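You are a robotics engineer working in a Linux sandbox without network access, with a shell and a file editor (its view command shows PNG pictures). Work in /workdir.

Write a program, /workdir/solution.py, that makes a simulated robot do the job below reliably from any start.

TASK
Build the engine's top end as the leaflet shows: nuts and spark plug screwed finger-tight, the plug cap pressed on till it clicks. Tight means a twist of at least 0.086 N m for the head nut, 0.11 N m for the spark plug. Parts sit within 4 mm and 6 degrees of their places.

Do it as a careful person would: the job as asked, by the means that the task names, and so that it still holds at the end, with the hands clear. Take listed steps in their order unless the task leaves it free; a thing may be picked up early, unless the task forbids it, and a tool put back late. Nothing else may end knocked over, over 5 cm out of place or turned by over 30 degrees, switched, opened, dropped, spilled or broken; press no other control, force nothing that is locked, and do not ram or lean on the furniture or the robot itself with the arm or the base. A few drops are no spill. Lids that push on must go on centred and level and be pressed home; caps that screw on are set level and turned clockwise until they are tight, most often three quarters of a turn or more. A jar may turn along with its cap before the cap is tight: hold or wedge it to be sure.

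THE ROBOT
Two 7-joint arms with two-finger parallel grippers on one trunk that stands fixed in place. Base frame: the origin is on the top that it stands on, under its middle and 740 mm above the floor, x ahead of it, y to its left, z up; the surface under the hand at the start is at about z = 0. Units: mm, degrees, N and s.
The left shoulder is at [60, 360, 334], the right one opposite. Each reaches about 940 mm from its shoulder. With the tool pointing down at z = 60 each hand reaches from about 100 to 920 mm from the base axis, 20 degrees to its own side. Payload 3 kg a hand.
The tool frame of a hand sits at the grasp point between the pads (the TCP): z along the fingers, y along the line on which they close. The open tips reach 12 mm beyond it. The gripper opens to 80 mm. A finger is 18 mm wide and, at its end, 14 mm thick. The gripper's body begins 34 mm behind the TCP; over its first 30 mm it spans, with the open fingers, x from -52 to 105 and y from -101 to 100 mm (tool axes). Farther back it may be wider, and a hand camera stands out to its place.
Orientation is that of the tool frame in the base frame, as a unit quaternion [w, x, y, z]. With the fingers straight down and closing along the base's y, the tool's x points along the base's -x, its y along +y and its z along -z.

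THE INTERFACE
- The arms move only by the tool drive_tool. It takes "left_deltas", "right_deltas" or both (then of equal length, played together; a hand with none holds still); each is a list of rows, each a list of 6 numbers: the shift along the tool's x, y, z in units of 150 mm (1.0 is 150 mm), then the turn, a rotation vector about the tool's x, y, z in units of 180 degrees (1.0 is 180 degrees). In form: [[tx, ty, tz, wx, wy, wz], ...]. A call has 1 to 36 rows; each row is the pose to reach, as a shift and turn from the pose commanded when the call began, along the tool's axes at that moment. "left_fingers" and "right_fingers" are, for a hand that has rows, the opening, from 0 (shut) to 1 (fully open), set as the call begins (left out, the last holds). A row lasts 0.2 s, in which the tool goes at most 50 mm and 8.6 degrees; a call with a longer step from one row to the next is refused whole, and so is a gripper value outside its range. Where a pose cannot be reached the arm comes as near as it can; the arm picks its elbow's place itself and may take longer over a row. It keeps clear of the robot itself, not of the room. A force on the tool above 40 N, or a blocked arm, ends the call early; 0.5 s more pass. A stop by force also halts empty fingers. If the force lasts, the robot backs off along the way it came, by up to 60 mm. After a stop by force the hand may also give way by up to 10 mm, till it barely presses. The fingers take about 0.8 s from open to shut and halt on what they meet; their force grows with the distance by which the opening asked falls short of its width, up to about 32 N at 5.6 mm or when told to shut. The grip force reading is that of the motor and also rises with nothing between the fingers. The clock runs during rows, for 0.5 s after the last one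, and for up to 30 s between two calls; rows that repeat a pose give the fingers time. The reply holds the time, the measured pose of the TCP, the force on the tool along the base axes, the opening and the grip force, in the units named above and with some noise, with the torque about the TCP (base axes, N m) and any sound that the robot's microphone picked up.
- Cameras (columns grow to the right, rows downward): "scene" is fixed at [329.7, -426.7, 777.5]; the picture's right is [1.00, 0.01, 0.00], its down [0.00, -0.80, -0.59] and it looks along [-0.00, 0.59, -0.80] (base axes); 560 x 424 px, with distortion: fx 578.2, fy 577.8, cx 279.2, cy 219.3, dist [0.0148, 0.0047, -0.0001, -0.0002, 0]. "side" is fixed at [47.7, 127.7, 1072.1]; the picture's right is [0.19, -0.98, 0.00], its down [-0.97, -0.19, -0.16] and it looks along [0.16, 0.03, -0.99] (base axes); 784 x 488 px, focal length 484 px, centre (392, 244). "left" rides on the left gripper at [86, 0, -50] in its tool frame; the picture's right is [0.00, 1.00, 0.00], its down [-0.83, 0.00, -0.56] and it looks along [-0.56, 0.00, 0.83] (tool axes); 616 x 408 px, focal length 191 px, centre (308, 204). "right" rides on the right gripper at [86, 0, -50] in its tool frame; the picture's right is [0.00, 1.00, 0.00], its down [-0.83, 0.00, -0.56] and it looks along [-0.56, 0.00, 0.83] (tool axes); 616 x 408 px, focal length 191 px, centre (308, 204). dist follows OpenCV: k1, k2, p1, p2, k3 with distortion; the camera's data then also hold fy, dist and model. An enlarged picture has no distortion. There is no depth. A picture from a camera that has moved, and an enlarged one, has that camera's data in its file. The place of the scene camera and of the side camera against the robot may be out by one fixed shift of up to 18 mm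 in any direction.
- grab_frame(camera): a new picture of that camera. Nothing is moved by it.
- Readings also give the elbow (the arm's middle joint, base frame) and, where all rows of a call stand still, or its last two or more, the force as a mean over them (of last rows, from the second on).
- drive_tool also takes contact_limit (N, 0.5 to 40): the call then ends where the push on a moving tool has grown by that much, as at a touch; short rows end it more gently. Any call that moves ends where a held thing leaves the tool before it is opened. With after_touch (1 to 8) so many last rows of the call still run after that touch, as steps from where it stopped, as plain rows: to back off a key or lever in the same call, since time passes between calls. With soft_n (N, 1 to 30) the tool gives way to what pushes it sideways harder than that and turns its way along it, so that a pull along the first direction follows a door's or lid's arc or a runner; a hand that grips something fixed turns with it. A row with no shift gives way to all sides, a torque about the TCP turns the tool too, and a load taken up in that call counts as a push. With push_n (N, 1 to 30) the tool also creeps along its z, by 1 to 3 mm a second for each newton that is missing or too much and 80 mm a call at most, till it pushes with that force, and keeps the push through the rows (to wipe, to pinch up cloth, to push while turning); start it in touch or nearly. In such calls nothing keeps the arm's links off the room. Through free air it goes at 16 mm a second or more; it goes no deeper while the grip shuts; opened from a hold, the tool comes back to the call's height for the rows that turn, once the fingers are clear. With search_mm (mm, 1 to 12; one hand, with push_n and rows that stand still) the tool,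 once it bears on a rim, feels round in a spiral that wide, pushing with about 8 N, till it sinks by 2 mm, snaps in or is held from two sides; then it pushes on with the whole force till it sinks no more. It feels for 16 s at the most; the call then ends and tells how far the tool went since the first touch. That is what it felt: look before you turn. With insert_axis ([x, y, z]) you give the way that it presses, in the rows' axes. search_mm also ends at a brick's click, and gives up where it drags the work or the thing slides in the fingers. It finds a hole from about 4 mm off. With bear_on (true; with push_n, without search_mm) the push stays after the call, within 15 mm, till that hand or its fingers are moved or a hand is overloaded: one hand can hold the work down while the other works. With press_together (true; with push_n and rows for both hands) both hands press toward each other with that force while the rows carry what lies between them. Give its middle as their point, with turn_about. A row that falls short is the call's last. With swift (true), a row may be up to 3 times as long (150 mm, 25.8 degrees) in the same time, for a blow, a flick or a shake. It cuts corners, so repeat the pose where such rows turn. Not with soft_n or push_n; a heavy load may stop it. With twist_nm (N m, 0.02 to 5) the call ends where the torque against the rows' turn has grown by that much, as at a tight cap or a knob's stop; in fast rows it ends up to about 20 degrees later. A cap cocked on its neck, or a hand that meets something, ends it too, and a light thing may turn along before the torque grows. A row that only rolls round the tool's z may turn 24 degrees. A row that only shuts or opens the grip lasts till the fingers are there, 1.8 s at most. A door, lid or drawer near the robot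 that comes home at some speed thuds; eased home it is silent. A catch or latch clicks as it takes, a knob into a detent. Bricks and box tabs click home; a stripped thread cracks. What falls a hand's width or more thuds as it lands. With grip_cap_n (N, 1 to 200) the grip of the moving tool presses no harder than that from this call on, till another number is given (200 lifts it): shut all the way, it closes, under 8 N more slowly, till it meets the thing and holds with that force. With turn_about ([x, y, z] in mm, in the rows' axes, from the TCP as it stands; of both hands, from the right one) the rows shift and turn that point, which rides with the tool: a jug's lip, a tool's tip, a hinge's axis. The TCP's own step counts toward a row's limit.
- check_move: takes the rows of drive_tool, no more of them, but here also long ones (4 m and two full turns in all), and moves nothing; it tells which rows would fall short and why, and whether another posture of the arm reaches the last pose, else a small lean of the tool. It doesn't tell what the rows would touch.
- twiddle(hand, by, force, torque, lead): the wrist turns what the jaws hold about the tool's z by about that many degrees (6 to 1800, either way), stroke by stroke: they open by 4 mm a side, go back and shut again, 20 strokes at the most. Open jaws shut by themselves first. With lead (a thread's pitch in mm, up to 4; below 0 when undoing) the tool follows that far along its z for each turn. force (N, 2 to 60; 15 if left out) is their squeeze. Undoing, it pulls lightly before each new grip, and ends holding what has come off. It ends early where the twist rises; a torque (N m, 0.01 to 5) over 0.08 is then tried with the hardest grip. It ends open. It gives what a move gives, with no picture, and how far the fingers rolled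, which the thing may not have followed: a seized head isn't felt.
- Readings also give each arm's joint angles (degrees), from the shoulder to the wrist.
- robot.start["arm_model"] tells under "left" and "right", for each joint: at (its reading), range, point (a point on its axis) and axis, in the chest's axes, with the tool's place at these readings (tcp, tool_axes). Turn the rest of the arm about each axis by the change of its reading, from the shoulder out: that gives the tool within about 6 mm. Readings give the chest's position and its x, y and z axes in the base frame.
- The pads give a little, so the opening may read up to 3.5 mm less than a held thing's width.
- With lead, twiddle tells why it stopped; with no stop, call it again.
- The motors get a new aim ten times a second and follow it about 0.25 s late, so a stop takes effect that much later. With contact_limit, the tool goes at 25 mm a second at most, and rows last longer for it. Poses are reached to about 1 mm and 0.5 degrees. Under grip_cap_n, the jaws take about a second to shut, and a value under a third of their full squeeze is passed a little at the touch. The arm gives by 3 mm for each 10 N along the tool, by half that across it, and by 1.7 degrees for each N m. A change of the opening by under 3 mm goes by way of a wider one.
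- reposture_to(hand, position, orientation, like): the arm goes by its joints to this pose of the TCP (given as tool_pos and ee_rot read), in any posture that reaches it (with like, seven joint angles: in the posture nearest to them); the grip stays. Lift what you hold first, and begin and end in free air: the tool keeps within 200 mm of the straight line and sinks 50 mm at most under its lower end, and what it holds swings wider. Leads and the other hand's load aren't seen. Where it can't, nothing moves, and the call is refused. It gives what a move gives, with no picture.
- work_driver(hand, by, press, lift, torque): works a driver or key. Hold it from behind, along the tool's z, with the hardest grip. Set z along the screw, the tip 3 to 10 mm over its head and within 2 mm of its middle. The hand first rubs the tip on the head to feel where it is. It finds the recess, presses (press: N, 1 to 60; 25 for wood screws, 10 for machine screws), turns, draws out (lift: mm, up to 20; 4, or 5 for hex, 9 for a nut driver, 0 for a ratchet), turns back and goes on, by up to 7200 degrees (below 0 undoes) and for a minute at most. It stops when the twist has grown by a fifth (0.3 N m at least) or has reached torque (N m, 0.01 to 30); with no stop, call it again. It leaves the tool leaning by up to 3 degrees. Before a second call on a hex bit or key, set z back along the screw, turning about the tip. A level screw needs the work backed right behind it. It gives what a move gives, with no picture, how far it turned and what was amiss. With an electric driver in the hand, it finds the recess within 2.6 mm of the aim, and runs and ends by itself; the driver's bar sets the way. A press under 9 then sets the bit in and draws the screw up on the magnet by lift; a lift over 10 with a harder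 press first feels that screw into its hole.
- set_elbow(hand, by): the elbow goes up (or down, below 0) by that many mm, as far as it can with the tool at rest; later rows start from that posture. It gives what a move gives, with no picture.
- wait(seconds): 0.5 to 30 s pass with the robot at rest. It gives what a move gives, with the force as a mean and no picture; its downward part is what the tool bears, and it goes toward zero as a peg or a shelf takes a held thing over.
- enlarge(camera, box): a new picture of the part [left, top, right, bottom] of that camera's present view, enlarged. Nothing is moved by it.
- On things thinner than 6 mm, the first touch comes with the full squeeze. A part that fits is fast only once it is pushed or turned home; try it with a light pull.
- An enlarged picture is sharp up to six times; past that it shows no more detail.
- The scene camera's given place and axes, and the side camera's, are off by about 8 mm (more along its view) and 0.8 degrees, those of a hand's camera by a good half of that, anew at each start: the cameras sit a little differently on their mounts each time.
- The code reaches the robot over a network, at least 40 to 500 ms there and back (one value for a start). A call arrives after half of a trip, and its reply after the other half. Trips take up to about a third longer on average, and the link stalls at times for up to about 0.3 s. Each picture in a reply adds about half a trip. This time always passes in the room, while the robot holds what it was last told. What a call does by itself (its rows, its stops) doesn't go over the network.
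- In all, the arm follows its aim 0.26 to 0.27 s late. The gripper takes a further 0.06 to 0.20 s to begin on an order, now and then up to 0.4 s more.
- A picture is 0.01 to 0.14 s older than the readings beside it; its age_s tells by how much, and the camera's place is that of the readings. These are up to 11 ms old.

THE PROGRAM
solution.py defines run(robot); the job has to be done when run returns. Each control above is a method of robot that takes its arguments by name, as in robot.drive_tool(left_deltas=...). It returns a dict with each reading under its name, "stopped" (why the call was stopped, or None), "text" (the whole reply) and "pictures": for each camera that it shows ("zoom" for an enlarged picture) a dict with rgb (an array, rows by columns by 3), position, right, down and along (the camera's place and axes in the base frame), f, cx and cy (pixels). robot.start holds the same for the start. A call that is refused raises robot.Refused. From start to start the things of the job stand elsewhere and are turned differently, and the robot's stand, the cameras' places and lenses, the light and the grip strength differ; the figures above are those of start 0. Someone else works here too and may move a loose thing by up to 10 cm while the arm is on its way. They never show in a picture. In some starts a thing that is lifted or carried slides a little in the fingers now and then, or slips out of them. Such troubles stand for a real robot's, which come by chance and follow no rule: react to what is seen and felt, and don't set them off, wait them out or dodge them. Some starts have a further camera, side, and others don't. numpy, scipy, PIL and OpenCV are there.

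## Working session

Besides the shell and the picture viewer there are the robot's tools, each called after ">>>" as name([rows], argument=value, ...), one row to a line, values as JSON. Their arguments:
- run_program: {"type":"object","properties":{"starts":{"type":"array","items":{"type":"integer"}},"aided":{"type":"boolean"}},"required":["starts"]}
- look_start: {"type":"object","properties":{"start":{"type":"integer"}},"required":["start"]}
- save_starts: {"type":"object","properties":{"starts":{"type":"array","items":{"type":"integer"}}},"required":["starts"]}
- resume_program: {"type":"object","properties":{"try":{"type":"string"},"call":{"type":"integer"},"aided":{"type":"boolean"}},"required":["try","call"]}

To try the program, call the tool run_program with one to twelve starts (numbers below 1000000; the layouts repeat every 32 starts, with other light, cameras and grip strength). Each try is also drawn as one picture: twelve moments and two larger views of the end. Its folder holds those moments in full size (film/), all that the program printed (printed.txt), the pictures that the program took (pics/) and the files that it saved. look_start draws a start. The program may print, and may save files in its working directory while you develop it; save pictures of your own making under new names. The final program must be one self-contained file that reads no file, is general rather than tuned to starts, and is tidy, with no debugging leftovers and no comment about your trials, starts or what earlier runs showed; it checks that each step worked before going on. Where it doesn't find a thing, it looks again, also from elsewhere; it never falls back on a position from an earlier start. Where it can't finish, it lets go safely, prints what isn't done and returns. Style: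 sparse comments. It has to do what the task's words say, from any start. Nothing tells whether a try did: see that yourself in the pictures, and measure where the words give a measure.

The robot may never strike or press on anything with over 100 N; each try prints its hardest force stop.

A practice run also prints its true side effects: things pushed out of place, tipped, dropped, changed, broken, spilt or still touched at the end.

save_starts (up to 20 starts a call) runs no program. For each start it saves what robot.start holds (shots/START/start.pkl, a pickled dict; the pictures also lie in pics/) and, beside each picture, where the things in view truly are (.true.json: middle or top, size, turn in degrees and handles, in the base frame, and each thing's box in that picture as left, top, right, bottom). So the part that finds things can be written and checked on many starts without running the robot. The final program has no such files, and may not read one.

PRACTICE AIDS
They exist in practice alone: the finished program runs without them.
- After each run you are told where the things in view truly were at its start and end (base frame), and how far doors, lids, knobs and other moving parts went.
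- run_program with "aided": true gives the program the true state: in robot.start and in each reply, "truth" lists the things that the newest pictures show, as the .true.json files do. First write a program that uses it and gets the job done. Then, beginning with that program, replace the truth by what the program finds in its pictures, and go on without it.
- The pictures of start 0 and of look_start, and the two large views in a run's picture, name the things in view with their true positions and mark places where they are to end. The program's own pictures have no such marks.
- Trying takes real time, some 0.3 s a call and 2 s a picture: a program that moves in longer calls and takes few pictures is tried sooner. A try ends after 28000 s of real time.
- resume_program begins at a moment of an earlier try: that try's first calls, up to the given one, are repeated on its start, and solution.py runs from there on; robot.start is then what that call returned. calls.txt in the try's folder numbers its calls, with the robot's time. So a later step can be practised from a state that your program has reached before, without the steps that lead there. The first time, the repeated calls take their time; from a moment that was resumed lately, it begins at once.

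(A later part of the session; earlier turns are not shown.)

```bash
cd /workdir && cat src/30_room.py src/40_arm.py
```

```text
class Solid:
    """A box with rounded upright edges, given by its bounds in a frame."""

    def __init__(self, xs, ys, zs, corner=0.0, frame=Pose()):
        self.bounds, self.corner, self.frame = np.sort(np.array([xs, ys, zs], float)), corner, frame
        self.pose = frame @ Pose(self.bounds.mean(1))
        self.half = np.ptp(self.bounds, axis=1) / 2

    def within(self, frame):
        return Solid(*self.bounds, self.corner, frame @ self.frame)

    def distance(self, points):
        q = abs(self.pose.local(points)) - self.half
        a, b = q[..., 0] + self.corner, q[..., 1] + self.corner
        side = np.hypot(np.maximum(a, 0), np.maximum(b, 0)) + np.minimum(np.maximum(a, b), 0) - self.corner
        return np.hypot(np.maximum(side, 0), np.maximum(q[..., 2], 0)) + np.minimum(np.maximum(side, q[..., 2]), 0)

    def skin(self, step):
        grid = np.stack(np.meshgrid(*[np.linspace(-h, h, int(np.ceil(2 * h / step)) + 1) for h in self.half]), -1)
        grid = grid[(abs(grid) > self.half - 1e-6).any(-1)]
        core = np.clip(grid[:, :2], self.corner - self.half[:2], self.half[:2] - self.corner)
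        out = grid[:, :2] - core
        grid[:, :2] = core + unit(out) * np.minimum(norm(out, axis=1, keepdims=True), self.corner)
        return self.pose.at(grid)


def post(radius, z0, z1, x=0.0, y=0.0):
    return Solid((x - radius, x + radius), (y - radius, y + radius), (z0, z1), radius)


def gap(solids, points, radii=0.0, most=60.0):
    """The least distance from each set of balls (the last axis but one) to any solid."""
    best = np.full(points.shape[:-2], most)
    if points.size == 0:
        return best
    flat = points.reshape(-1, 3)
    low, high = flat.min(0), flat.max(0)
    for s in solids:
        if s.distance((low + high) / 2) - norm(high - low) / 2 - np.max(radii) < most:
            best = np.minimum(best, (s.distance(points) - radii).min(-1))
    return best


HAND = [Solid((-22, 22), (-102, 102), (-65, -34)), Solid((-32, 32), (-102, 102), (-100, -65)),
        Solid((-53, -25), (-17, 17), (-82, -40)), Solid((74, 107), (-16, 16), (-78, -38)),
        Solid((25, 80), (-8, 8), (-98, -58)), Solid((-30, 30), (-98, 98), (-150, -100))]
HAND_SKIN = np.vstack([s.skin(step) for s, step in zip(HAND, (8, 13, 7, 7, 9, 16))])
HAND_HULL = np.vstack([s.skin(34) for s in HAND])
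LENS = Pose((86.3, 0, -50), turn(Y, -34.2) @ turn(Z, 90))


def fingers(opening):
    w = opening / 2
    return [Solid((-x, x), (s * (w + a), s * (w + b)), zs) for s in (-1, 1)
            for x, a, b, zs in ((9, 0, 14, (-6, 12)), (10, 8, 22, (-16, -6)), (10.5, 14, 27, (-34, -16)))]


def finger_skin(opening, step=4.7):
    return np.vstack([s.skin(step) for s in fingers(opening)])


TRUNK = [post(50, 0, 70), Solid((-110, 55), (-32, 32), (60, 130)),
         post(27, 0, 1200).within(Pose((0, 0, 110), turn(Y, -11.5)))]


def arm_base(shoulder):
    x, y, z = shoulder
    return [post(64, 0, z - 50, x, y), post(96, 0, 158, x, y), Solid((x - 135, x + 35), (y - 96, y + 96), (0, 45), 20)]


WEIGHT = vec(1, 1, 1, 0.8, 0.5, 0.5, 0.25)


class Arm:
    """One arm with its hand and camera: plans round the room's solids and moves."""

    def __init__(self, cell, side):
        self.cell, self.side = cell, side
        start = cell.state
        self.chain = Chain(start["arm_model"][side], Pose(start["chest position"], np.array(start["chest axes"]).T))
        self.shoulder = self.chain.points[0]
        self.base = arm_base(self.shoulder)
        self.load = np.zeros((0, 3))
        self.mount = Pose()
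        self.other = None
        self.aim = self.pose

    def read(self, name):
        return np.array(self.cell.state[f"{self.side}_{name}"], float)

    @property
    def q(self):
        return self.read("joint angles")

    @property
    def pose(self):
        return Pose(self.read("tool_pos"), Rotation.from_quat(np.roll(self.read("ee_rot"), -1)).as_matrix())

    @property
    def opening(self):
        return float(self.read("grip_width"))

    @property
    def force(self):
        return self.read("wrist_force")

    def solids(self):
        balls = [post(0.9 * r, -0.9 * r, 0.9 * r).within(Pose(c))
                 for c, r in zip(self.chain.balls(self.q)[0], self.chain.radii)]
        return self.base + balls + [s.within(self.pose) for s in HAND + fingers(self.opening)]

    def link_gap(self, Q, with_other=True):
        """Room round the links, and between the hand and its own arm, for each posture."""
        c = self.chain
        R, t = c.frames(Q)
        balls = np.einsum("nkij,kj->nki", R[:, c.link], c.centres) + t[:, c.link]
        hand = np.einsum("nij,kj->nki", R[:, 6], c.home.at(HAND_HULL[::2])) + t[:, 6, None]
        moving, outer, inner, fore = c.link > 1, c.link > 4, c.link < 3, c.link == 4
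        room = self.cell.solids() + (self.other.solids() if with_other else self.other.base)
        best = np.minimum(gap(room, balls[:, moving], c.radii[moving]), gap(self.base, balls[:, c.link > 3], c.radii[c.link > 3]))
        apart = norm(balls[:, outer, None] - balls[:, None, inner], axis=-1) - c.radii[outer, None] - c.radii[inner]
        best = np.minimum(best, apart.min((1, 2)) + 12)
        for links, slack in ((inner, 0), (fore, 22)):
            apart = norm(hand[:, :, None] - balls[:, None, links], axis=-1) - c.radii[links]
            best = np.minimum(best, apart.min((1, 2)) + slack)
        return best

    def hand_gap(self, poses, points, skip=(), with_other=True):
        room = self.cell.solids(skip) + self.base + (self.other.solids() if with_other else self.other.base)
        return gap(room, np.array([p.at(points) for p in poses]))

    def cost(self, Q, near):
        limits = self.chain.limits
        edge = np.minimum(Q - limits[:, 0], limits[:, 1] - Q)
        return (0.3 * norm((Q - near) * WEIGHT, axis=1) + 0.5 * abs(Q[:, 2]) + 0.2 * abs(Q[:, 4])
                + 2 * np.maximum(25 - edge, 0).sum(1))

    def follow(self, q, poses):
        """The postures that a straight move through the poses leads to, or None."""
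        path = [q]
        for a, b in zip(poses, poses[1:]):
            spin = rotvec(a.R.T @ b.R)
            n = int(max(norm(a.p - b.p) / 30, norm(spin) / 10)) + 1
            for k in range(1, n + 1):
                Q = self.chain.postures(a.toward(b, k / n), path[-1][6] + np.arange(-20, 21.0), margin=3)
                step = norm(Q - path[-1], axis=1)
                if not len(Q) or step.min() > 32:
                    return None
                path.append(Q[step.argmin()])

    def posture(self, poses, with_other=True, need=8.0):
        """The best posture at the first pose from which the arm can go straight through the others, and its cost."""
        Q = self.chain.postures(poses[-1])
        Q = Q[(abs(Q[:, 0]) < 150) & (abs(Q[:, 2]) < 100)]
        if not len(Q):
            return None
        room = self.link_gap(Q, with_other)
        cost = self.cost(Q, self.q) + (60 - room) + 5 * np.maximum(20 - room, 0)
        for k in [k for k in np.argsort(cost) if room[k] >= need][:12:2]:
            path = self.follow(Q[k], poses[::-1])
            if path is not None and self.link_gap(path, with_other).min() >= need:
                return path[-1], cost[k]
        return None

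    def route(self, goal):
        """Postures to pass on the way to a goal posture."""
        shell = np.vstack([HAND_HULL, finger_skin(self.opening, 30), self.load])

        def room(Q):
            return np.minimum(self.link_gap(Q), self.hand_gap(self.chain.tool(Q), shell) - 8)

        start = self.q
        need = min(14.0, room(np.array([start, goal])).min() - 2)

        def free(a, b):
            share = np.linspace(0, 1, int(abs((b - a) * WEIGHT).max() / 2.5) + 2)[:, None]
            ends = np.minimum(share, 1 - share)[:, 0] * norm((b - a) * WEIGHT)
            return (room(a + share * (b - a)) >= np.minimum(need + ends / 2, 14)).all()

        if free(start, goal):
            return [goal]
        rng = np.random.default_rng(len(self.cell.solids()))
        trees = [[[start]], [[goal]]]
        for k in range(500):
            mine, theirs = trees[k % 2], trees[1 - k % 2]
            root = mine[rng.integers(len(mine))]
            q = root[-1] + rng.uniform(0, 0.6) * (theirs[0][0] - root[-1]) + rng.normal(0, 12 + k / 25, 7)
            q = np.clip(q, self.chain.limits[:, 0] + 8, self.chain.limits[:, 1] - 8)
            if room(q[None])[0] < 14 or not free(root[-1], q):
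                continue
            mine.append(root + [q])
            for branch in sorted(theirs, key=lambda b: norm((b[-1] - q) * WEIGHT))[:2]:
                if free(q, branch[-1]):
                    path = mine[-1] + branch[::-1]
                    return (path[::-1] if k % 2 else path)[1:]
        raise Failed(f"no free way for the {self.side} arm")

    def travel(self, goal):
        for stop in self.route(goal):
            n = int(abs((stop - self.q) * WEIGHT).max() / 35) + 1
            for q in np.linspace(self.q, stop, n + 1)[1:]:
                pose = self.chain.tool(q)[0]
                try:
                    reply = self.cell.call("reposture_to", hand=self.side, position=pose.p.tolist(), like=q.tolist(),
                                           orientation=np.roll(Rotation.from_matrix(pose.R).as_quat(), 1).tolist())
                    self.aim = self.pose if reply["stopped"] else pose
                except Failed:
                    poses = self.chain.tool(np.linspace(self.q, q, 13)[1:])
                    reply = self.drive([self.row(pose) for pose in poses])
                if reply["stopped"]:
                    raise Failed(f"the {self.side} arm was stopped: {reply['stopped']}")

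    def row(self, pose):
        return np.r_[self.aim.local(pose.p), rotvec(self.aim.R.T @ pose.R).round(3)]

    def drive(self, rows, opening=None, **options):
        """Plays rows (mm, degrees) and keeps track of the pose that the robot then aims at."""
        rows = np.array(rows, float)
        options[f"{self.side}_deltas"] = (rows / vec(150, 150, 150, 180, 180, 180)).tolist()
        if opening is not None:
            options[f"{self.side}_fingers"] = float(np.clip(opening / 80, 0, 1))
        reply = self.cell.call("drive_tool", **options)
        start, self.aim = self.aim, self.aim @ Pose(rows[-1, :3], turn(rows[-1, 3:]))
        if "row's line" in (reply["stopped"] or "") and not rows[-1, 3:].any():
            way = unit(self.aim.p - start.p)
            self.aim = start + way * (way @ (self.pose.p - start.p))
        elif reply["stopped"] or "out of reach" in reply["text"] or "push_n" in options:
            self.aim = self.pose
        return reply

    def move(self, goal, step=25.0, hold=0, **options):
        """Goes straight to a pose, by so many mm a row."""
        whole = self.row(goal)
        n = min(int(max(norm(whole[:3]) / step, norm(whole[3:]) / 7)) + 1, 36 - hold)
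        return self.drive([whole * min(k / n, 1) for k in range(1, n + hold + 1)], **options)

    def shift(self, by, step=25.0, **options):
        return self.move(self.aim + by, step, **options)

    def settle(self, goal, within=0.35):
        """Goes to a pose and trims away what the joints' friction leaves of the level distance."""
        self.move(goal, 10)
        for _ in range(5):
            miss = (goal.p - self.pose.p) * vec(1, 1, 0)
            if norm(miss) < within:
                break
            self.shift(0.7 * miss)

    def grip(self, opening, **options):
        return self.drive(np.zeros((1, 6)), opening, **options)
```

```bash
cd /workdir && cat src/50_shape.py src/55_parts.py
```

```text
def ring(radius, z, x=0.0, y=0.0, sides=0):
    n = sides or int(np.clip(radius * 3, 16, 40))
    a = np.arange(n) * 2 * np.pi / n
    r = radius / np.cos(np.pi / n) ** (1.0 if sides else 0.7)
    return np.c_[x + r * np.cos(a), y + r * np.sin(a), np.full(n, z)]


def square(half_x, half_y, z, corner=0.0, x=0.0, y=0.0):
    a = np.radians(np.linspace(0, 90, 6) if corner else [45])
    return np.vstack([np.c_[x + sx * (half_x - corner) + corner * np.cos(a + k * np.pi / 2),
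                            y + sy * (half_y - corner) + corner * np.sin(a + k * np.pi / 2), np.full(len(a), z)]
                      for k, (sx, sy) in enumerate(((1, 1), (-1, 1), (-1, -1), (1, -1)))])


class Body:
    """A convex body between a lower and an upper outline; `show` weighs its top rim, sides and bottom rim."""

    def __init__(self, low, high, show=(1, 1, 1), frame=Pose()):
        if np.isscalar(high):
            high = np.c_[low[:, :2], np.full(len(low), high)]
        self.low, self.high, self.show = frame.at(low), frame.at(high), show
        self.up = frame.R[:, 2]
        self.sides = unit(np.cross(np.roll(self.low, -1, 0) - self.low, self.high - self.low))
        self.normals = np.vstack([self.sides, self.up, -self.up])
        self.offsets = dot(self.normals, np.vstack([self.low, self.high[0], self.low[0]]))
        self.corners = np.vstack([self.low, self.high])
        self.centre = self.corners.mean(0)
        self.radius = norm(self.corners - self.centre, axis=1).max()

    def edges(self):
        up, before = np.tile(self.up, (len(self.low), 1)), np.roll(self.sides, 1, 0)
        return [(self.high, np.roll(self.high, -1, 0), self.sides, up, self.show[0]),
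                (self.low, self.high, self.sides, before, self.show[1]),
                (self.low, np.roll(self.low, -1, 0), self.sides, -up, self.show[2])]

    def hides(self, points, eye):
        way, to = points - eye, self.centre - eye
        hidden = (to @ to - self.radius ** 2) * dot(way, way) < (way @ to) ** 2
        if hidden.any():
            depth = self.normals @ points[hidden].T - self.offsets[:, None] + 0.25
            rate = self.normals @ -way[hidden].T
            t = -depth / np.where(abs(rate) < 1e-9, 1e-9, rate)
            hidden[hidden] = np.where(rate < 0, t, 0).max(0) < np.where(rate >= 0, t, 1).min(0)
        return hidden


def block(solid):
    return Body(square(*solid.half[:2], -solid.half[2], 0.98 * solid.corner), solid.half[2], frame=solid.pose)


class Shape:
    """The edges of a thing: those of its bodies, and marks (outline, weight, facing) on their faces."""

    def __init__(self, bodies, marks=(), step=1.0):
        self.bodies = bodies
        edges = [e for b in bodies for e in b.edges()]
        edges += [(m, np.roll(m, -1, 0), *[np.tile(facing, (len(m), 1))] * 2, w) for m, w, facing in marks]
        rows = []
        for starts, ends, lefts, rights, weight in edges:
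            for a, b, n, m in zip(starts, ends, lefts, rights) if weight else ():
                count = int(np.ceil(norm(b - a) / step))
                sharp = not 0.9 < n @ m < 1 - 1e-9
                rows += [np.r_[a + (b - a) * (k + 0.5) / count, unit(b - a), n, m, sharp, weight * norm(b - a) / count]
                         for k in range(count)]
        rows = np.array(rows)
        self.points, self.tangents, self.lefts, self.rights = np.split(rows[:, :12], 4, 1)
        self.sharp, self.weights = rows[:, 12] > 0, rows[:, 13]

    def seen_from(self, eye, most=9999):
        """The points, tangents and weights of the edges that show from a place in the thing's frame."""
        left, right = dot(eye - self.points, self.lefts) > 0, dot(eye - self.points, self.rights) > 0
        k = np.flatnonzero(np.where(self.sharp, left | right, left != right))
        k = k[::len(k) // most + 1]
        for body in self.bodies:
            k = k[~body.hides(self.points[k], eye)]
        return self.points[k], self.tangents[k], self.weights[k]


def rod(radius, z0, z1, show=(1, 1, 1), x=0.0, y=0.0, sides=0, frame=Pose()):
    return Body(ring(radius, z0, x, y, sides), z1, show, frame)


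def cone(r0, z0, r1, z1, show=(1, 1, 1)):
    return Body(ring(r0, z0), ring(r0, z1) * vec(r1 / r0, r1 / r0, 1), show)


def hole(radius, z, x=0.0, y=0.0, weight=1.0):
    return ring(radius, z, x, y), weight, Z


STUDS = [(-23.0, 23.0), (23.0, -23.0), (-23.0, -23.0), (23.0, 23.0)]
DECK, STUD_TOP, POCKET_TOP, POCKET_Y = 100.0, 201.0, 78.0, -85.0
SIDEWAYS = Pose((0, 0, 0), turn(Y, 90))

ENGINE = Shape(
    [Body(square(59.8, 90, 0, 0, y=-24.9), 5.8, (1, 0, 0.5)),
     Body(square(27, 33, 6, 5, y=-79), POCKET_TOP, (1, 0.3, 0.3)),
     Body(square(34, 34, 86, 6), DECK, (1, 0, 0)),
     rod(45, -34, 34, (0, 0, 0), frame=Pose((0, 0, 50)) @ SIDEWAYS),
     rod(7.5, -64, 64, (0, 0, 0), frame=Pose((0, 0, 50)) @ SIDEWAYS),
     rod(19.8, DECK, 134, (0, 1, 0))] + [rod(3.4, DECK, STUD_TOP, (2, 1, 0), x, y) for x, y in STUDS],
    [(square(10.5, 15.5, POCKET_TOP, y=POCKET_Y), 2, Z)] + [hole(5.3, DECK, x, y) for x, y in STUDS[::2]], 2.0)
REED = Shape([Body(square(15, 3, 0), square(15, 9.6, 20), (0, 0.5, 0.5)), Body(square(15, 9.6, 20), 25, (0, 0.5, 0)),
              Body(square(23, 18, 25, 7), 30, (1, 0.5, 1)), rod(12.5, 30, 49.5, (1, 1, 0.3))], [hole(8, 50)])
DOWEL = Shape([rod(5, 0, 16)], [hole(4, 16)], 0.6)
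GASKET = Shape([Body(square(31.5, 31.5, 0, 5), 1.5, (1, 0, 0.5))],
               [hole(21.3, 1.5)] + [hole(5.3, 1.5, x, y) for x, y in STUDS], 1.5)
BARREL = Shape([Body(square(49, 33, 14, 10), 66, (1, 0.2, 0)), Body(square(33, 33, 0, 5), 14, (0, 0, 0)),
                rod(14, 33, 57, (1, 0.7, 0), frame=Pose((0, 0, 28), turn(X, 90)))],
               [(square(30.5, 30.5, 66, 5), 1, Z), hole(20, 66)] + [hole(5.2, 66, x, y, 1.5) for x, y in STUDS], 1.5)
HEAD = Shape([Body(square(47, 31.5, 0, 11), 5, (0.3, 0, 0.5)), Body(square(46, 31, 5, 8), 23.5, (0, 0, 0))],
             [hole(11, 24), hole(7.3, 24)] + [hole(r, 24, x, y) for x, y in STUDS for r in (4.3, 7)], 1.0)
NUT = Shape([rod(7.3, 0.5, 1.4, (0.5, 0, 1)), rod(6.3, 1.2, 18, (1.5, 0.6, 0), sides=6)], [hole(4.2, 18, weight=1.5)], 0.7)
PLUG = Shape([rod(6.8, 0, 12, (0, 1, 0.7)), rod(9.2, 12, 22, (0, 1, 0.7)), rod(10.4, 22, 31.5, (1, 0.7, 0.7), sides=6),
              rod(7.8, 31.5, 33.5, (0.5, 0, 0)), rod(5.9, 33.5, 46, (0, 1, 0.5)), rod(5.4, 46, 60, (0, 1, 0)),
              cone(5.4, 60, 3.6, 64, (0, 1, 0)), rod(3, 64, 72.5, (2, 1, 1))])
CAP = Shape([rod(10.4, 0, 9, (0.5, 1, 1)), cone(10.4, 9, 9.2, 12, (0, 1, 0)), rod(9.2, 12, 43.5, (0.5, 1, 0)),
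             cone(9.2, 43.5, 6.0, 49, (1, 1, 0))], [hole(3.5, 49, weight=1.5)])
SHEET = Pose((0, 0, 0), turn(X, -28.7))
LEAFLET = Shape([Body(square(210, 0.5, 0), 301, frame=SHEET)], step=5)


class Hold:
    """Where a part may be gripped: about a point, at some turns of the hand, across a width."""

    def __init__(self, point, width, yaws=range(0, 360, 10), penalty=0.0):
        self.point, self.width, self.yaws, self.penalty = point, width, yaws, penalty


class Kind:
    """A kind of part. Its edges match by about `usual`; it is the same after a turn of `period` (0: any turn)."""

    def __init__(self, name, shape, usual, solids, period, holds, looks=lambda colours, edges: True):
        self.name, self.shape, self.solids, self.period, self.holds = name, shape, solids, period, holds
        self.usual, self.looks = usual, looks
        self.top = max(s.bounds[2, 1] for s in solids)
        self.skin = np.vstack([s.skin(16) for s in solids])
        self.middle = vec(0, 0, self.top / 2)
        self.size = 2 * norm(self.skin - self.middle, axis=1).max()
        self.corners = np.vstack([body.corners for body in shape.bodies])
        self.grain = float(np.clip(self.size / 25, 1.5, 4))

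    def laid(self, R):
        """The pose of this orientation with the middle over the origin and the lowest point on it."""
        return Pose(np.r_[-(R @ self.middle)[:2], -(self.corners @ R[2]).min()], R)

    def spun(self, R, period):
        step = np.degrees(4 * self.grain / self.size)
        return [self.laid(turn(Z, a) @ R) for a in np.linspace(0, period, int(period / step) + 1, endpoint=False)]

    def standing(self):
        return self.spun(np.eye(3), self.period)

    def fallen(self):
        """The poses in which it lies on the other faces of its hull."""
        hull, downs = ConvexHull(self.corners), [-Z] + ([turn(X, 22) @ -Z] if self.period <= 60 and self.top > 40 else [])
        for face, plane in zip(hull.simplices, hull.equations):
            shares = np.linalg.lstsq((self.corners[face] - self.middle).T, plane[:3], rcond=None)[0]
            twins = turn(Z, np.arange(0, 360, self.period if self.period > 60 else 5)) @ plane[:3]
            if shares.min() > -1e-6 and (twins @ np.array(downs).T).max() < 0.98:
                downs.append(plane[:3])
        return [pose for down in downs[1:] for pose in self.spun(aligning(down, -Z), self.period if down[2] > 0.99 else 360)]


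def shiny(colours, edges):
    return np.ptp(np.percentile(np.sqrt(colours(edges).mean(1)), (10, 95))) > 1.6


def tinted(spots, low, high):
    """A test of how much redder than green a part is at some spots."""
    def test(colours, _):
        r, g, _ = np.median(colours(spots), 0)
        return low < (r - g) / (r + g) < high
    return test


def gasket(name, low, high):
    return Kind(name, GASKET, 0.62, [Solid((-31.5, 31.5), (-31.5, 31.5), (0, 1.5), 5)], 90,
                [Hold(turn(Z, a) @ (x, 0, z), 63, (a, a + 180), penalty) for a in (0, 90)
                 for x, z, penalty in ((0, 9, 0), (0, 11, 10), (2, 11, 10), (-2, 11, 10), (28, 9, 60), (-28, 9, 60))],
                tinted(ring(25, 1.5), low, high))


KINDS = {k.name: k for k in (
    Kind("reed valve", REED, 0.47, [Solid((-23, 23), (-18, 18), (0, 30), 7), post(12.5, 30, 50)], 180, [Hold((0, 0, 47), 25)]),
    Kind("dowel", DOWEL, 0.46, [post(5, 0, 16)], 0, [Hold((0, 0, 16), 10), Hold((0, 0, 22), 10, penalty=50)], shiny),
    gasket("base gasket", -1, -0.03),
    Kind("barrel", BARREL, 0.56, [Solid((-49, 49), (-33, 33), (0, 66), 10), Solid((-14, 14), (-57, -33), (14, 42))], 360,
         [Hold((x, 0, 68), 66, (0, 180), 4 * abs(x)) for x in (0, 12, -12, 24, -24)]
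         + [Hold((x, 0, 70), 29, (90, 270), 150) for x in (34.5, -34.5)]),
    gasket("head gasket", 0.1, 1),
    Kind("head", HEAD, 0.39, [Solid((-49, 49), (-33, 33), (0, 24), 10)], 180,
         [Hold((x, 0, z), 66, (0, 180), 2.5 * abs(x) + 5 * (z - 17)) for x in (0, 16, -16, 32, -32) for z in (17, 27)]),
    Kind("nut", NUT, 0.5, [post(7.5, 0, 18)], 60,
         [Hold((0, 0, z), 13, range(a, a + 360, 60), 3 * abs(a) + 8 * (z - 17)) for a in (0, 10, -10, 20, -20) for z in (17, 23)],
         shiny),
    Kind("spark plug", PLUG, 0.36, [post(12, 0, 33), post(6, 33, 73)], 60, [Hold((0, 0, 49), 12), Hold((0, 0, 62), 12, penalty=60)], shiny),
    Kind("plug cap", CAP, 0.5, [post(10.5, 0, 49)], 0, [Hold((0, 0, 40), 19), Hold((0, 0, 48), 19, penalty=40)],
         tinted(np.linspace(10 * Z, 40 * Z, 9), 0.25, 1)))}
CASE = [Solid((-60, 60), (-115, 65), (0, 6)), Solid((-27, 27), (-112, -40), (0, POCKET_TOP), 5),
        Solid((-34, 34), (-34, 34), (0, DECK), 5), post(20, DECK, 136)]
CASE += [post(r, -h, h).within(Pose((0, 0, 50)) @ SIDEWAYS) for r, h in ((45, 37), (18, 45), (8, 65))]
CASE += [post(3.5, DECK, STUD_TOP, x, y) for x, y in STUDS] + [post(7, 0, 12, x, y) for x in (-49, 49) for y in (-104, 54)]
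HOLDER = Solid((40, 100), (-330, -190), (0, 39))
RACK = [Solid((-97, -53), (100, 300), (0, 4)), Solid((-91, -83), (105, 295), (0, 18)), Solid((-67, -59), (105, 295), (0, 18))]
SHELVES = [(CASE[0], 6), (HOLDER, 39), (HOLDER, 5), (Solid((-91, -59), (105, 295), (0, 18)), 18)]


class Thing:
    def __init__(self, kind, pose):
        self.kind, self.pose = kind, pose

    @property
    def middle(self):
        return self.pose.at(self.kind.middle)

    def solids(self):
        return [s.within(self.pose) for s in self.kind.solids]
```

```bash
cd /workdir && cat src/60_view.py src/70_cell.py
```

```text
def sample(image, uv):
    flat = uv.reshape(-1, 2).astype(np.float32)
    rows = np.pad(flat, ((0, -len(flat) % 4096 + 4096), (0, 0))).reshape(-1, 4096, 2)
    return cv2.remap(image, rows, None, cv2.INTER_LINEAR).reshape(-1, image.shape[2])[:len(flat)].reshape(*uv.shape[:-1], -1)


def doubled(normals):
    x, y = normals[..., 0], normals[..., 1]
    return np.stack([x * x - y * y, 2 * x * y], -1)


def edge_field(image):
    """Thin ridges on a picture's edges, near 1 whatever their contrast, as cosine and sine of twice their normal."""
    smooth = cv2.GaussianBlur(np.sqrt(image.astype(np.float32) + 4), (0, 0), 0.8)
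    gx, gy = cv2.Scharr(smooth, -1, 1, 0) / 32, cv2.Scharr(smooth, -1, 0, 1) / 32
    xx, yy, xy = (gx * gx).sum(2), (gy * gy).sum(2), (gx * gy).sum(2)
    floor = 0.012 + 4 * np.percentile((xx + yy)[::3, ::3], 30)
    return np.dstack([xx - yy, 2 * xy]) / (cv2.dilate(xx + yy, np.ones((3, 3))) + np.float32(floor))[..., None]


class View:
    """A picture, the pose of its camera, and the bodies that stand in its way."""

    def __init__(self, picture, mount=Pose(), screens=()):
        axes = np.array([picture["right"], picture["down"], picture["along"]]).T
        self.given = Pose(picture["position"], Rotation.from_matrix(axes).as_matrix())
        self.pose = self.given @ mount
        self.rgb, self.f = picture["rgb"], float(picture["f"])
        self.centre = np.float32([picture["cx"] - 0.5, picture["cy"] - 0.5])
        self.screens = list(screens)
        self.fields = {}

    def pixels(self, seen):
        return self.centre + self.f * seen[..., :2] / np.maximum(seen[..., 2:], 1e-3)

    def project(self, points):
        return self.pixels(self.pose.local(points))

    def scale(self, point):
        return self.f / max(self.pose.local(point)[2], 20)

    def shows(self, points, border=2):
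        uv = self.project(points)
        ok = (uv > border).all(1) & (uv < vec(*self.rgb.shape[1::-1]) - 1 - border).all(1)
        for body in self.screens:
            ok[ok] = ~body.hides(points[ok], self.pose.p)
        return ok

    def field(self, blur=0.0):
        level = round(2 * np.log2(blur)) if blur > 0.7 else None
        if level not in self.fields:
            if level is None:
                self.fields[level] = edge_field(self.rgb)
            else:
                sigma = 2 ** (level / 2)
                self.fields[level] = cv2.GaussianBlur(self.field(), (0, 0), sigma) * np.float32(np.hypot(1, sigma / 0.9) ** 0.8)
        return self.fields[level]

    def edges(self, shape, pose):
        points, tangents, weights = shape.seen_from(pose.local(self.pose.p))
        keep = self.shows(pose.at(points))
        return points[keep], tangents[keep], weights[keep]

    def trace(self, points, tangents):
        """Where edge points (camera frame) show, their normals there, and how much they are foreshortened."""
        uv = self.pixels(points)
        along = (self.pixels(points + 0.1 * tangents) - uv) * points[..., 2:] / (0.1 * self.f)
        length = np.maximum(norm(along, axis=-1), 1e-6)
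        return uv, along[..., ::-1] * vec(1, -1) / length[..., None], length

    def response(self, uv, normals, blur=0.0):
        return dot(sample(self.field(blur), uv), doubled(normals))


def match(shape, views, poses, blur):
    """How well the shape's edges show, 0 to 1, at each of some poses that lie near the first."""
    R, p = np.array([x.R for x in poses]), np.array([x.p for x in poses])
    total, count = np.zeros(len(poses)), 1e-6
    for view in views:
        points, tangents, weights = view.edges(shape, poses[0])
        if len(points) < 8:
            continue
        thin = slice(None, None, len(points) * len(poses) // 250000 + 1)
        rot = (view.pose.R.T @ R).transpose(0, 2, 1)
        uv, normals, length = view.trace(points[thin] @ rot + view.pose.local(p)[:, None], tangents[thin] @ rot)
        w = weights[thin] * length * thin.step
        total += (w * np.minimum(view.response(uv, normals, blur * view.scale(poses[0].p)), 1)).sum(1)
        count += w.sum(1)
    return total / count


def scan(shape, view, rests, spots, blur):
    """The match of the shape in each of some poses about the origin, moved to each of some spots near one another."""
    middle = spots.mean(0)
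    shifts = np.float32((spots - middle) @ view.pose.R).T[:, :, None]
    field = view.field(blur * view.scale(middle))
    scores = np.zeros((len(rests), len(spots)))
    for k, rest in enumerate(rests):
        seen = view.pose.inv @ (rest + middle)
        points, tangents, weights = shape.seen_from(seen.inv.p, 130)
        _, normals, length = view.trace(seen.at(points), tangents @ seen.R.T)
        x, y, z = np.float32(seen.at(points)).T[:, None] + shifts
        found = cv2.remap(field, view.centre[0] + view.f * x / z, view.centre[1] + view.f * y / z, cv2.INTER_LINEAR)
        wanted = doubled(normals) * (weights * length)[:, None] / (weights @ length + 1e-6)
        scores[k] = found.reshape(len(spots), -1) @ np.float32(wanted.ravel())
    return scores


def sweep(shape, view, rests, spots, grain, count=1):
    """The poses, best first and apart from one another, that match best among all rests at all spots."""
    middle = rests[0].at(shape.points.mean(0))
    spots = spots[view.shows(spots + middle)]
    scores, chosen = np.zeros(len(spots)), np.zeros(len(spots), int)
    patches = np.unique((spots[:, :2] - spots[:, :2].min(0, initial=1e4)) // 125, axis=0, return_inverse=True)[1].ravel()
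    for patch in set(patches):
        table = scan(shape, view, rests, spots[patches == patch], grain / 2)
        scores[patches == patch], chosen[patches == patch] = table.max(0), table.argmax(0)
    found = []
    while len(found) < count and scores.max(initial=0) > 0.08:
        k = scores.argmax()
        found.append(rests[chosen[k]] + spots[k])
        scores[norm(spots - spots[k], axis=1) < 6 * grain] = 0
    return found


def grid(xs, ys, step):
    return np.stack(np.meshgrid(np.arange(*xs, step), np.arange(*ys, step), 0.0), -1).reshape(-1, 3)


def register(view, shape, pose, reach=0, doubt=30.0):
    """The shift across the line of sight that lays a shape on its picture, and how well it then fits."""
    across = aligning(Z, unit(pose.p - view.pose.p))[:, :2]
    x = np.zeros(2)
    if reach:
        shifts = grid((-reach, reach), (-reach, reach), 1.5)[:, :2]
        x = shifts[scan(shape, view, [Pose((0, 0, 0), pose.R)], pose.p + shifts @ across.T, 1.2).argmax()]
    x = adjust(shape, [view], lambda x, _: pose + across @ x, (doubt, doubt), (1.0, 0.5, 0.25), x)
    return across @ x, match(shape, [view], [pose + across @ x], 0.3)[0]


def adjust(shape, views, place, spread, widths, start=None):
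    """Moves the parameters of place(x, view), the shape's pose as that view takes it, till the edges fit.

    `spread` is how far each parameter is expected to be from zero; `widths` (mm) narrow down the search for edges.
    """
    spread = np.array(spread, float)
    x = np.zeros(len(spread)) if start is None else np.array(start, float)
    for width in widths:
        rates, profiles, weights = [], [], []
        offsets = np.linspace(-4 * width, 4 * width, 33)
        for view in views:
            pose = place(x, view)
            points, tangents, w = view.edges(shape, pose)
            if len(points) < 8:
                continue
            seen = view.pose.inv @ pose
            uv, normals, length = view.trace(seen.at(points), tangents @ seen.R.T)
            scale = view.f / seen.at(points)[:, 2]
            moved = [view.project(place(x + 0.01 * e, view).at(points)) - uv for e in np.eye(len(x))]
            rates.append(100 * dot(np.array(moved), normals).T / scale[:, None])
            line = uv[:, None] + normals[:, None] * np.multiply.outer(scale, offsets)[..., None]
            profiles.append(np.maximum(view.response(line, normals[:, None], width * scale.mean() / 5), 0) ** 2)
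            weights.append(w * length)
        if not rates:
            break
        J, profile, w = np.vstack(rates), np.vstack(profiles), np.concatenate(weights)
        step = np.zeros(len(x))
        for _ in range(15):
            pull = profile * np.exp(-0.5 * ((offsets - (J @ step)[:, None]) / width) ** 2)
            mass = pull.sum(1)
            trust = w * mass / (mass + 0.4 / width) / (6 * width ** 2)
            target = pull @ offsets / (mass + 1e-9)
            step = np.linalg.solve((J.T * trust) @ J + np.diag(spread ** -2), J.T @ (trust * target) - x / spread ** 2)
        x = x + step
    return x


def nudged(pose, x, pivot=None):
    """A pose shifted by x[:3] and turned by x[3:] about a point, both in the axes that it is given in."""
    pivot, R = pose.p if pivot is None else pivot, turn(x[3:6])
    return Pose(pivot + R @ (pose.p - pivot) + x[:3], R @ pose.R)


SAFE_Z = 300.0
PICTURE = vec(616, 408)
FOCAL = 190.7


def hand_pose(p, yaw=0.0, lean=0.0):
    """The tool pointing down, with its camera on the side away from `yaw`; `lean` turns the camera to look down."""
    return Pose(p, turn(Z, yaw) @ turn(Y, lean) @ DOWN)


def view_pose(target, azimuth, elevation, distance, lean):
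    """The tool's pose that puts its camera at this bearing from a target."""
    eye = target + distance * (turn(Z, azimuth) @ turn(Y, -elevation) @ X)
    R = hand_pose((0, 0, 0), azimuth + 180, lean).R
    return Pose(eye - R @ LENS.p, R)


class Cell:
    """The robot, and what it knows of the bench."""

    def __init__(self, robot):
        self.robot, self.state = robot, dict(robot.start)
        self.arms = [Arm(self, side) for side in ("left", "right")]
        self.arms[0].other, self.arms[1].other = self.arms[::-1]
        self.fixed = {"trunk": TRUNK, "bench": [Solid((-3000, 3000), (-3000, 3000), (-100, 0))]}
        self.things = []
        self.engine = None
        self.ready = []
        self.wanted = [name for name in KINDS for _ in range({"dowel": 2, "nut": 4}.get(name, 1))]

    def call(self, control, **arguments):
        try:
            reply = getattr(self.robot, control)(**arguments)
        except self.robot.Refused as refusal:
            raise Failed(f"{control} was refused: {refusal}") from None
        self.state.update(reply)
        return reply

    def solids(self, skip=()):
        return ([s for name, group in self.fixed.items() if name not in skip for s in group]
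                + [s for thing in self.things if thing not in skip for s in thing.solids()])

    def furnish(self, engine, doubt=0.0):
        """Sets out the fixed things of the work place round the engine stand."""
        self.engine = engine
        far = 2000
        self.fixed.update({name: [s.within(engine) for s in group] for name, group in {
            "engine": CASE, "holder": [HOLDER], "rack": RACK,
            "walls": [Solid((-far, far), (410 - doubt, far), (0, far)), Solid((405 - doubt, far), (-far, far), (0, far))],
            "next job": [Solid((-130, 130), (-600, -420), (0, 32)), Solid((-130, 400), (-far, -580), (0, 260)),
                         Solid((165, 400), (-far, -450), (0, 265))]}.items()})

    def picture(self, camera, box=None, tiles=1):
        """A camera's picture, or a part of it enlarged and put together from tiles."""
        if box is None:
            return self.call("grab_frame", camera=camera)["pictures"][camera]
        xs, ys = np.linspace(box[:2], box[2:], tiles + 1).T.tolist()
        parts = [[self.call("enlarge", camera=camera, box=[xs[i], ys[j], xs[i + 1], ys[j + 1]])["pictures"]["zoom"]
                  for i in range(tiles)] for j in range(tiles)]
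        return dict(parts[0][0], rgb=np.vstack([np.hstack([part["rgb"] for part in row]) for row in parts]))

    def look(self, arm, target=None, size=None, tiles=1):
        """A view from a hand's camera; with a target, enlarged to show `size` mm round it."""
        box = None
        if target is not None:
            seen = (arm.pose @ LENS @ arm.mount).local(target)
            half = PICTURE / 2 / np.clip(PICTURE[1] * seen[2] ** 2 / (FOCAL * size * norm(seen)), 1.01, 6)
            middle = np.clip(PICTURE / 2 + FOCAL * seen[:2] / seen[2], half, PICTURE - half)
            box = np.r_[middle - half, middle + half]
        hands = [s.within(a.pose) for a in self.arms for s in HAND[:2] + fingers(a.opening)]
        return View(self.picture(arm.side, box, tiles), arm.mount, [block(s) for s in hands])

    def screened(self, view, skip=()):
        """The same view, with the other known things near its line of sight as screens."""
        other = copy.copy(view)
        other.screens = view.screens + [block(s) for s in self.solids(("bench", "walls", "unseen", "holder", *skip))]
        return other

    def in_sight(self, eye, points, extra=(), skip=()):
        bodies = [block(s) for s in self.solids(("bench", "walls", "unseen", *skip)) + list(extra)]
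        return 1 - np.any([b.hides(points, eye) for b in bodies], 0).mean()

    def make_way(self, arm, postures):
        """Takes the other arm to rest if it stands near any of these postures."""
        other = arm.other
        mine = np.vstack([arm.chain.balls(postures).reshape(-1, 3)] + [p.at(HAND_HULL[::4]) for p in arm.chain.tool(postures)])
        radii = np.r_[np.tile(arm.chain.radii, len(postures)), np.zeros(len(postures) * len(HAND_HULL[::4]))]

        def room(q):
            theirs = np.vstack([other.chain.balls(q)[0], other.chain.tool(q)[0].at(HAND_HULL[::4])])
            sizes = np.r_[other.chain.radii, np.full(len(HAND_HULL[::4]), 25)]
            return (norm(mine[:, None] - theirs, axis=-1) - radii[:, None] - sizes).min()

        if room(other.q) > 30:
            return
        rests = np.array([(a, b, 0, c, 0, 180 - c - b, a) for a in (0, -20, 20, -45, -80) for b, c in ((-50, 145), (-45, 100), (-50, 50))])
        rests = rests[other.link_gap(rests) > 20]
        rests = rests[other.hand_gap(other.chain.tool(rests), HAND_HULL) > 30]
        if len(rests):
            self.rise(other)
            other.travel(max(rests, key=lambda q: min(room(q), 90) - 0.1 * norm(q - other.q)))

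    def rise(self, arm):
        """Lifts the hand straight up, as far toward a safe height as it is free to go."""
        shell = np.vstack([HAND_HULL, arm.load])
        now = arm.pose
        for height in np.arange(SAFE_Z - now.p[2], 10, -45):
            poses = [now + Z * h for h in np.arange(height, 0, -20)]
            path = arm.follow(arm.q, [now, poses[0]])
            if path is not None and arm.link_gap(path[1:]).min() > 8 and arm.hand_gap(poses, shell).min() > 4:
                arm.move(poses[0], 40)
                return

    def plan(self, arm, poses, load=np.zeros((0, 3))):
        """How to come to the first pose from above, so as to go on straight through the others: (cost, posture) or None."""
        shell = np.vstack([HAND_HULL, load])
        first = poses[0]
        for height in [*np.arange(SAFE_Z - first.p[2], 10, -45), 0]:
            above = [first + Z * h for h in np.arange(height, 0, -20)]
            if above and arm.hand_gap(above, shell, with_other=False).min() < 6:
                continue
            found = arm.posture(above[:1] + poses, with_other=False)
            if found:
                return found[1] + 0.1 * (SAFE_Z - first.p[2] - height), found[0]
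            if arm.posture(poses, with_other=False) is None:
                return None
        return None

    def go(self, arm, poses):
        """Brings the hand to the first of some poses that it is then to pass."""
        path = arm.follow(arm.q, [arm.pose] + poses) if norm(arm.pose.p - poses[0].p) < 130 else None
        if path is not None and norm(rotvec(arm.pose.R.T @ poses[0].R)) < 100:
            between = [arm.pose.toward(poses[0], k) for k in np.linspace(0.1, 0.9, 9)]
            shell = np.vstack([HAND_SKIN, finger_skin(arm.opening, 10), arm.load])
            if arm.link_gap(path, False).min() > 14 and arm.hand_gap(between, shell, with_other=False).min() > 6:
                self.make_way(arm, path[::2])
                return arm.move(poses[0])
        plan = self.plan(arm, poses, arm.load)
        if plan is None:
            raise Failed(f"the {arm.side} arm does not reach {poses[0].p.round()}")
        path = arm.follow(plan[1], arm.chain.tool(plan[1]) + poses)
        self.rise(arm)
        self.make_way(arm, np.vstack([np.linspace(arm.q, plan[1], 6), plan[1] if path is None else path[::2]]))
        arm.travel(plan[1])
        return arm.move(poses[0], 35)

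    def go_look(self, arm, target, bearings, skip=()):
        """Goes to the best of some (azimuth, elevation, distance, cost) from which a target is in sight, if there is one."""
        choices = []
        shell = np.vstack([HAND_HULL, finger_skin(arm.opening, 30)])
        around = target + 9 * np.vstack([np.eye(3), -np.eye(3)[:2]])
        for azimuth, elevation, distance, cost in sorted(bearings, key=lambda b: b[3]):
            if len(choices) > 24:
                break
            for lean in (0, 15, 30):
                pose = view_pose(target, azimuth, elevation, distance, lean)
                off = elevation - 55.8 - lean
                if abs(off + 3) > 33 or arm.hand_gap([pose], shell, with_other=False)[0] < 25:
                    continue
                found = arm.posture([pose], with_other=False, need=20)
                if found:
                    choices.append((found[1] + cost + 0.7 * abs(off), len(choices), pose))
        for _, _, pose in sorted(choices):
            if self.in_sight((pose @ LENS).p, around, arm.base + arm.other.base, skip) > 0.7:
                self.go(arm, [pose])
                return True
        return False
```

```bash
cd /workdir && cat src/75_find.py src/80_grip.py
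```

```text
BENCH = (-310, 250), (-440, 400)
SURE, LIKELY = 0.75, 0.55
LOOKOUTS = [(-30, 170), (-30, -200), (90, 0), (-170, -60), (60, 280), (60, -330), (-190, 260), (-190, -330)]


def find_engine(cell):
    """The crankcase's rough pose, from whichever camera shows it."""
    rests = [upright((0, 0, 0), yaw) for yaw in range(0, 360, 10)]
    cameras = [c for c in ("scene", "left", "side", "right") if c in cell.robot.start["pictures"]]
    for arm in [None] + cell.arms:
        if arm:
            cell.go(arm, [hand_pose((330, 0.7 * arm.shoulder[1], 480), 0, 20)])
        for camera in [arm.side, "scene"] if arm else cameras:
            wide, found = View(cell.picture(camera)), [(0, None)]
            for pose in sweep(ENGINE, wide, rests, grid((100, 650), (-700, 800), 8), 8, 3):
                middle, size = pose.at((0, -25, 90)), vec(*wide.rgb.shape[1::-1])
                half = size / 2 * np.clip(290 * wide.scale(middle) / size[1], 1 / 6, 0.9)
                centre = np.clip(wide.project(middle), half, size - half)
                view = View(cell.picture(camera, np.r_[centre - half, centre + half]))
                pose = nudged(pose, adjust(ENGINE, [view], lambda x, _: nudged(pose, x), (10, 10, 10, 1, 1, 5), (4, 2, 1, 0.7)))
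                found.append((match(ENGINE, [view], [pose], 0.7)[0] * view.shows(pose.at(ENGINE.points)).mean(), pose))
            score, pose = max(found, key=lambda f: f[0])
            if score > 0.4:
                return upright(pose.p * vec(1, 1, 0), pose.yaw)
    raise Failed("the crankcase was not found")


def calibrate(cell, arm):
    """Finds how a camera truly sits on its hand, and the engine's exact pose, from views all round it."""
    engine, views, target = cell.engine, [], cell.engine.at((0, -25, 100))
    near = np.degrees(np.arctan2(*(arm.shoulder - target)[1::-1]))
    for azimuth, elevation in ((near - 75, 55), (near - 30, 88), (near, 50), (near + 75, 55), (near + 140, 70)):
        if cell.go_look(arm, target, [(azimuth + d, elevation + e, r, 2 * abs(d) + 2 * abs(e) + abs(r - 280) / 2)
                                      for d in (0, -20, 20, -40, 40) for e in (0, -15, 15) for r in (280, 360)], ("engine",)):
            views.append(cell.look(arm, target, 240))
    if len(views) < 3:
        return False

    def place(x, view):
        return view.pose @ (view.given @ nudged(Pose(), x[:6])).inv @ nudged(engine, np.r_[x[6:9], 0, 0, x[9]])

    def misses(x):
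        return np.concatenate([x / spread] + [(v.project(place(x, v).at(corners)) - uv).ravel() / 8 for v, uv in zip(views, seen)])

    spread = vec(6, 6, 8, 0.7, 0.7, 0.7, 25, 25, 0.7, 2)
    corners = square(25, 55, 0, y=-30)
    corners = np.vstack([corners, corners * 0.5 + 200 * Z])
    seen = [view.project((engine + register(view, ENGINE, engine, 55)[0]).at(corners)) for view in views]
    x = least_squares(misses, np.zeros(10), loss="soft_l1").x
    x = adjust(ENGINE, views, place, spread, (2.5, 1.5, 0.8, 0.4, 0.25, 0.25), x)
    arm.mount = nudged(Pose(), x[:6])
    arm.engine = nudged(engine, np.r_[x[6:9], 0, 0, x[9]])
    arm.fits = [match(ENGINE, [v], [place(x, v)], 0.3)[0] for v in views]
    return np.sum(np.array(arm.fits) > 0.35) >= 3


def prepare(cell):
    """Finds the engine and makes the hands' cameras ready."""
    cell.fixed["unseen"] = [Solid((0, 2000), (-2000, 2000), (0, 280))]
    engine = find_engine(cell)
    cell.furnish(engine, 35)
    cell.fixed["unseen"] = [Solid(*BENCH, (0, 75), 0, engine),
                            Solid((-340, 340), (0, 300), (0, 310), 0, engine @ upright((90, 0, 0), -90) @ SHEET)]
    for arm in sorted(cell.arms, key=lambda a: norm(a.shoulder - engine.p)):
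        for _ in range(1 if cell.ready else 2):
            if calibrate(cell, arm):
                cell.ready.append(arm)
                cell.furnish(cell.ready[0].engine)
                break
    if not cell.ready:
        raise Failed("the crankcase could not be measured")


class Finder:
    """Finds the parts in the hands' pictures and keeps the cell's list of things up to date."""

    def __init__(self, cell):
        self.cell = cell

    def spots(self, kind, area):
        """The free places in an area of the engine's frame where a part could lie, at the height of what bears it."""
        flat = grid(*area, kind.grain)
        spots = [flat]
        for shelf, height in SHELVES[:3 + kind.name.endswith("gasket")]:
            spots.append(flat[shelf.distance(flat + Z) < 0] + height * Z)
        spots = self.cell.engine.at(np.vstack(spots))
        solids = self.cell.solids(("bench", "unseen", "holder"))
        return spots[gap(solids, (spots + Z * min(kind.top / 2, 5))[:, None], most=5) > 0.5]

    def score(self, kind, views, pose):
        """How surely a part shows at a pose, from 0 to about 1; each view may be out by a little."""
        total, count = 0.0, 0.3
        for view in views:
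            points, _, weights = view.edges(kind.shape, pose)
            shown = weights.sum() / kind.shape.seen_from(pose.local(view.pose.p))[2].sum()
            if shown > 0.25:
                shift, fit = register(view, kind.shape, pose, doubt=0.8)
                likely = kind.looks(lambda spots: sample(view.rgb, view.project((pose + shift).at(spots))) + 3.0, points)
                total, count = total + shown * fit * (1 if likely else 0.4), count + shown
        return total / count / kind.usual

    def fit(self, kind, views, pose, reach=2.0):
        """The pose near this one that fits the views best."""
        level = pose.tilt < 1
        for width in (reach, 0.8):
            pivot, start = pose.at(kind.middle), pose
            spread = (2 * width, 2 * width, 0.2, 0.02, 0.02, 8) if level else (2 * width, 2 * width, width, 3, 3, 8)
            x = adjust(kind.shape, views, lambda x, _: nudged(start, x, pivot), spread, (width, width / 2))
            pose = nudged(start, x, pivot)
        if kind.period < 360:
            return pose
        return max((pose, pose @ upright((0, 0, 0), 180)), key=lambda p: sum(
            (match(kind.shape, [v], [p], 0.8)[0] - 0.15) * v.edges(kind.shape, p)[2].sum() for v in views))

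    def candidates(self, kind, views, rests, area):
        """Likely places of a kind of part in an area, as (score, thing)."""
        spots, found = self.spots(kind, area), []
        views = [self.cell.screened(view) for view in views]
        for view in views:
            for pose in sweep(kind.shape, view, rests, spots, kind.grain, self.missing(kind) + 2):
                if all(norm(pose.at(kind.middle) - thing.middle) > 2 * kind.grain + 3 or score < SURE for score, thing in found):
                    pose = self.fit(kind, views, pose, kind.grain)
                    found.append((self.score(kind, views, pose), Thing(kind, pose)))
            if sum(score > 0.9 for score, _ in found) >= self.missing(kind):
                break
        return found

    def missing(self, kind):
        return self.cell.wanted.count(kind.name) - sum(thing.kind is kind for thing in self.cell.things)

    def accept(self, found, least):
        for score, thing in sorted(found, key=lambda f: -f[0]):
            core = thing.pose.at(thing.kind.middle + 0.5 * (thing.kind.skin - thing.kind.middle))
            apart = gap([s for other in self.cell.things for s in other.solids()], core) > 0
            if score > least and apart and self.missing(thing.kind) > 0:
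                thing.score = score
                self.cell.things.append(thing)

    def detect(self, views, area, least):
        """Adds the missing parts that these views show: large ones first, standing ones before fallen ones."""
        doubtful = []
        for rests, large in ((Kind.standing, True), (Kind.standing, False), (Kind.fallen, False), (Kind.fallen, True)):
            kinds = [k for k in KINDS.values() if self.missing(k) > 0 and (k.size > 80) == large]
            doubtful += [f for k in kinds for f in self.candidates(k, views, rests(k), area)]
            self.accept(doubtful, SURE if rests is Kind.standing else least)

    def find_leaflet(self, views):
        rests = [self.cell.engine.R @ turn(Z, yaw) for yaw in np.arange(-112, -67, 1.5)]
        spots = self.cell.engine.at(grid((90, 280), (-190, 190), 5))
        views = [self.cell.screened(view) for view in views]
        poses = [Pose(p, R) for p in spots[::7] for R in rests[::2]]
        best = poses[len(poses) // 2 + len(rests) // 4]
        pose = poses[match(LEAFLET, views, [best] + poses, 6)[1:].argmax()]
        pose = nudged(pose, adjust(LEAFLET, views, lambda x, _: nudged(pose, x), (15, 15, 0.5, 0.3, 0.3, 3), (8, 4, 2, 1)))
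        return match(LEAFLET, views, [pose], 1)[0], pose


HOVER = 70.0


class Grip:
    """A way to hold a thing: the tool's pose in the thing's frame, and the width between the fingers."""

    def __init__(self, pose, width, lean, opening):
        self.pose, self.width, self.lean, self.opening = pose, width, lean, opening


class Planner:
    """Chooses the arm and the grip with which a thing is taken and put elsewhere."""

    def __init__(self, cell):
        self.cell = cell

    def grips(self, thing, lean):
        """The grips of this lean, either way, that leave the hand room, each with a penalty, best first."""
        kind, found = thing.kind, []
        room = [s for s in self.cell.solids((thing, "bench")) if s.distance(thing.middle) < 300]
        for hold in kind.holds:
            for yaw, signed in itertools.product(hold.yaws, {lean, -lean}):
                tool = thing.pose @ hand_pose(hold.point, yaw, signed)
                slant = np.degrees(np.arccos(np.clip(-tool.R[2, 2], -1, 1)))
                if slant > 62 or abs(tool.R[2, 1]) > 0.1 + 0.4 * (lean == 0):
                    continue
                for opening in (min(80, hold.width + 14), hold.width + 7):
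                    tips = finger_skin(opening)
                    tool += Z * max(0, 1.5 - tool.at(tips)[:, 2].min())
                    hull = tool.at(HAND_HULL)
                    if hull[:, 2].min() < 4 or gap(room, hull, most=5) < 2 or gap(HAND, tool.local(thing.pose.at(kind.skin))) < 1:
                        break
                    way = [tool + Z * h for h in (0, 15, 40, HOVER)]
                    clear = min(gap(room, np.array([p.at(tips) for p in way]), most=20).min() + 1,
                                gap(room, np.array([p.at(HAND_SKIN) for p in way]), most=20).min())
                    if clear > 2:
                        penalty = hold.penalty + 1.5 * lean + slant + 300 / clear - 15 + 30 * (opening < hold.width + 10)
                        found.append((penalty, Grip(thing.pose.inv @ tool, hold.width, signed, opening)))
                        break
        return sorted(found, key=lambda f: f[0])

    def placing(self, arm, thing, grip, goals, memo):
        """The best of some goals, each a thing's poses from first to last, for a grip: (cost, goal) or None."""
        best = None
        shell = np.vstack([HAND_SKIN, finger_skin(min(80, grip.width + 8))])
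        for penalty, goal in goals:
            if best and penalty + 60 > best[0]:
                break
            tools = [p @ grip.pose for p in goal]
            key = (arm.side, *(tools[-1].p / 3).round(), *(tools[-1].R * 8).round().ravel())
            if key not in memo:
                way = [tools[0].toward(tools[-1], k) for k in (0, 0.5, 0.8, 1)]
                clear = arm.hand_gap(way, shell, (thing,), False).min()
                plan = clear > 0.5 and self.cell.plan(arm, tools, grip.pose.local(thing.kind.skin))
                memo[key] = plan and plan[0] + 4 * max(0, 10 - clear)
            if memo[key] and (best is None or memo[key] + penalty < best[0]):
                best = memo[key] + penalty, goal
        return best

    def choose(self, thing, goals, most_lean=180):
        """The best (arm, grip, goal) for taking a thing to one of some goals, or None."""
        options, memo = [], {}
        for lean in range(0, most_lean + 1, 10):
            for penalty, grip in self.grips(thing, lean):
                if options and (penalty > min(o[1] for o in options) + 25 or len(options) > 15):
                    break
                tool = thing.pose @ grip.pose
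                way = [tool + Z * HOVER, tool]
                for arm in self.cell.arms:
                    taking = gap(arm.base, tool.at(HAND_SKIN)) > 2 and self.cell.plan(arm, way)
                    placing = taking and self.placing(arm, thing, grip, goals, memo)
                    if placing:
                        options.append((penalty + taking[0] + placing[0], penalty, arm, grip, placing[1]))
            if options and min(o[1] for o in options) < 3.5 * lean + 50:
                break
        return min(options, key=lambda o: o[0])[2:] if options else None
```

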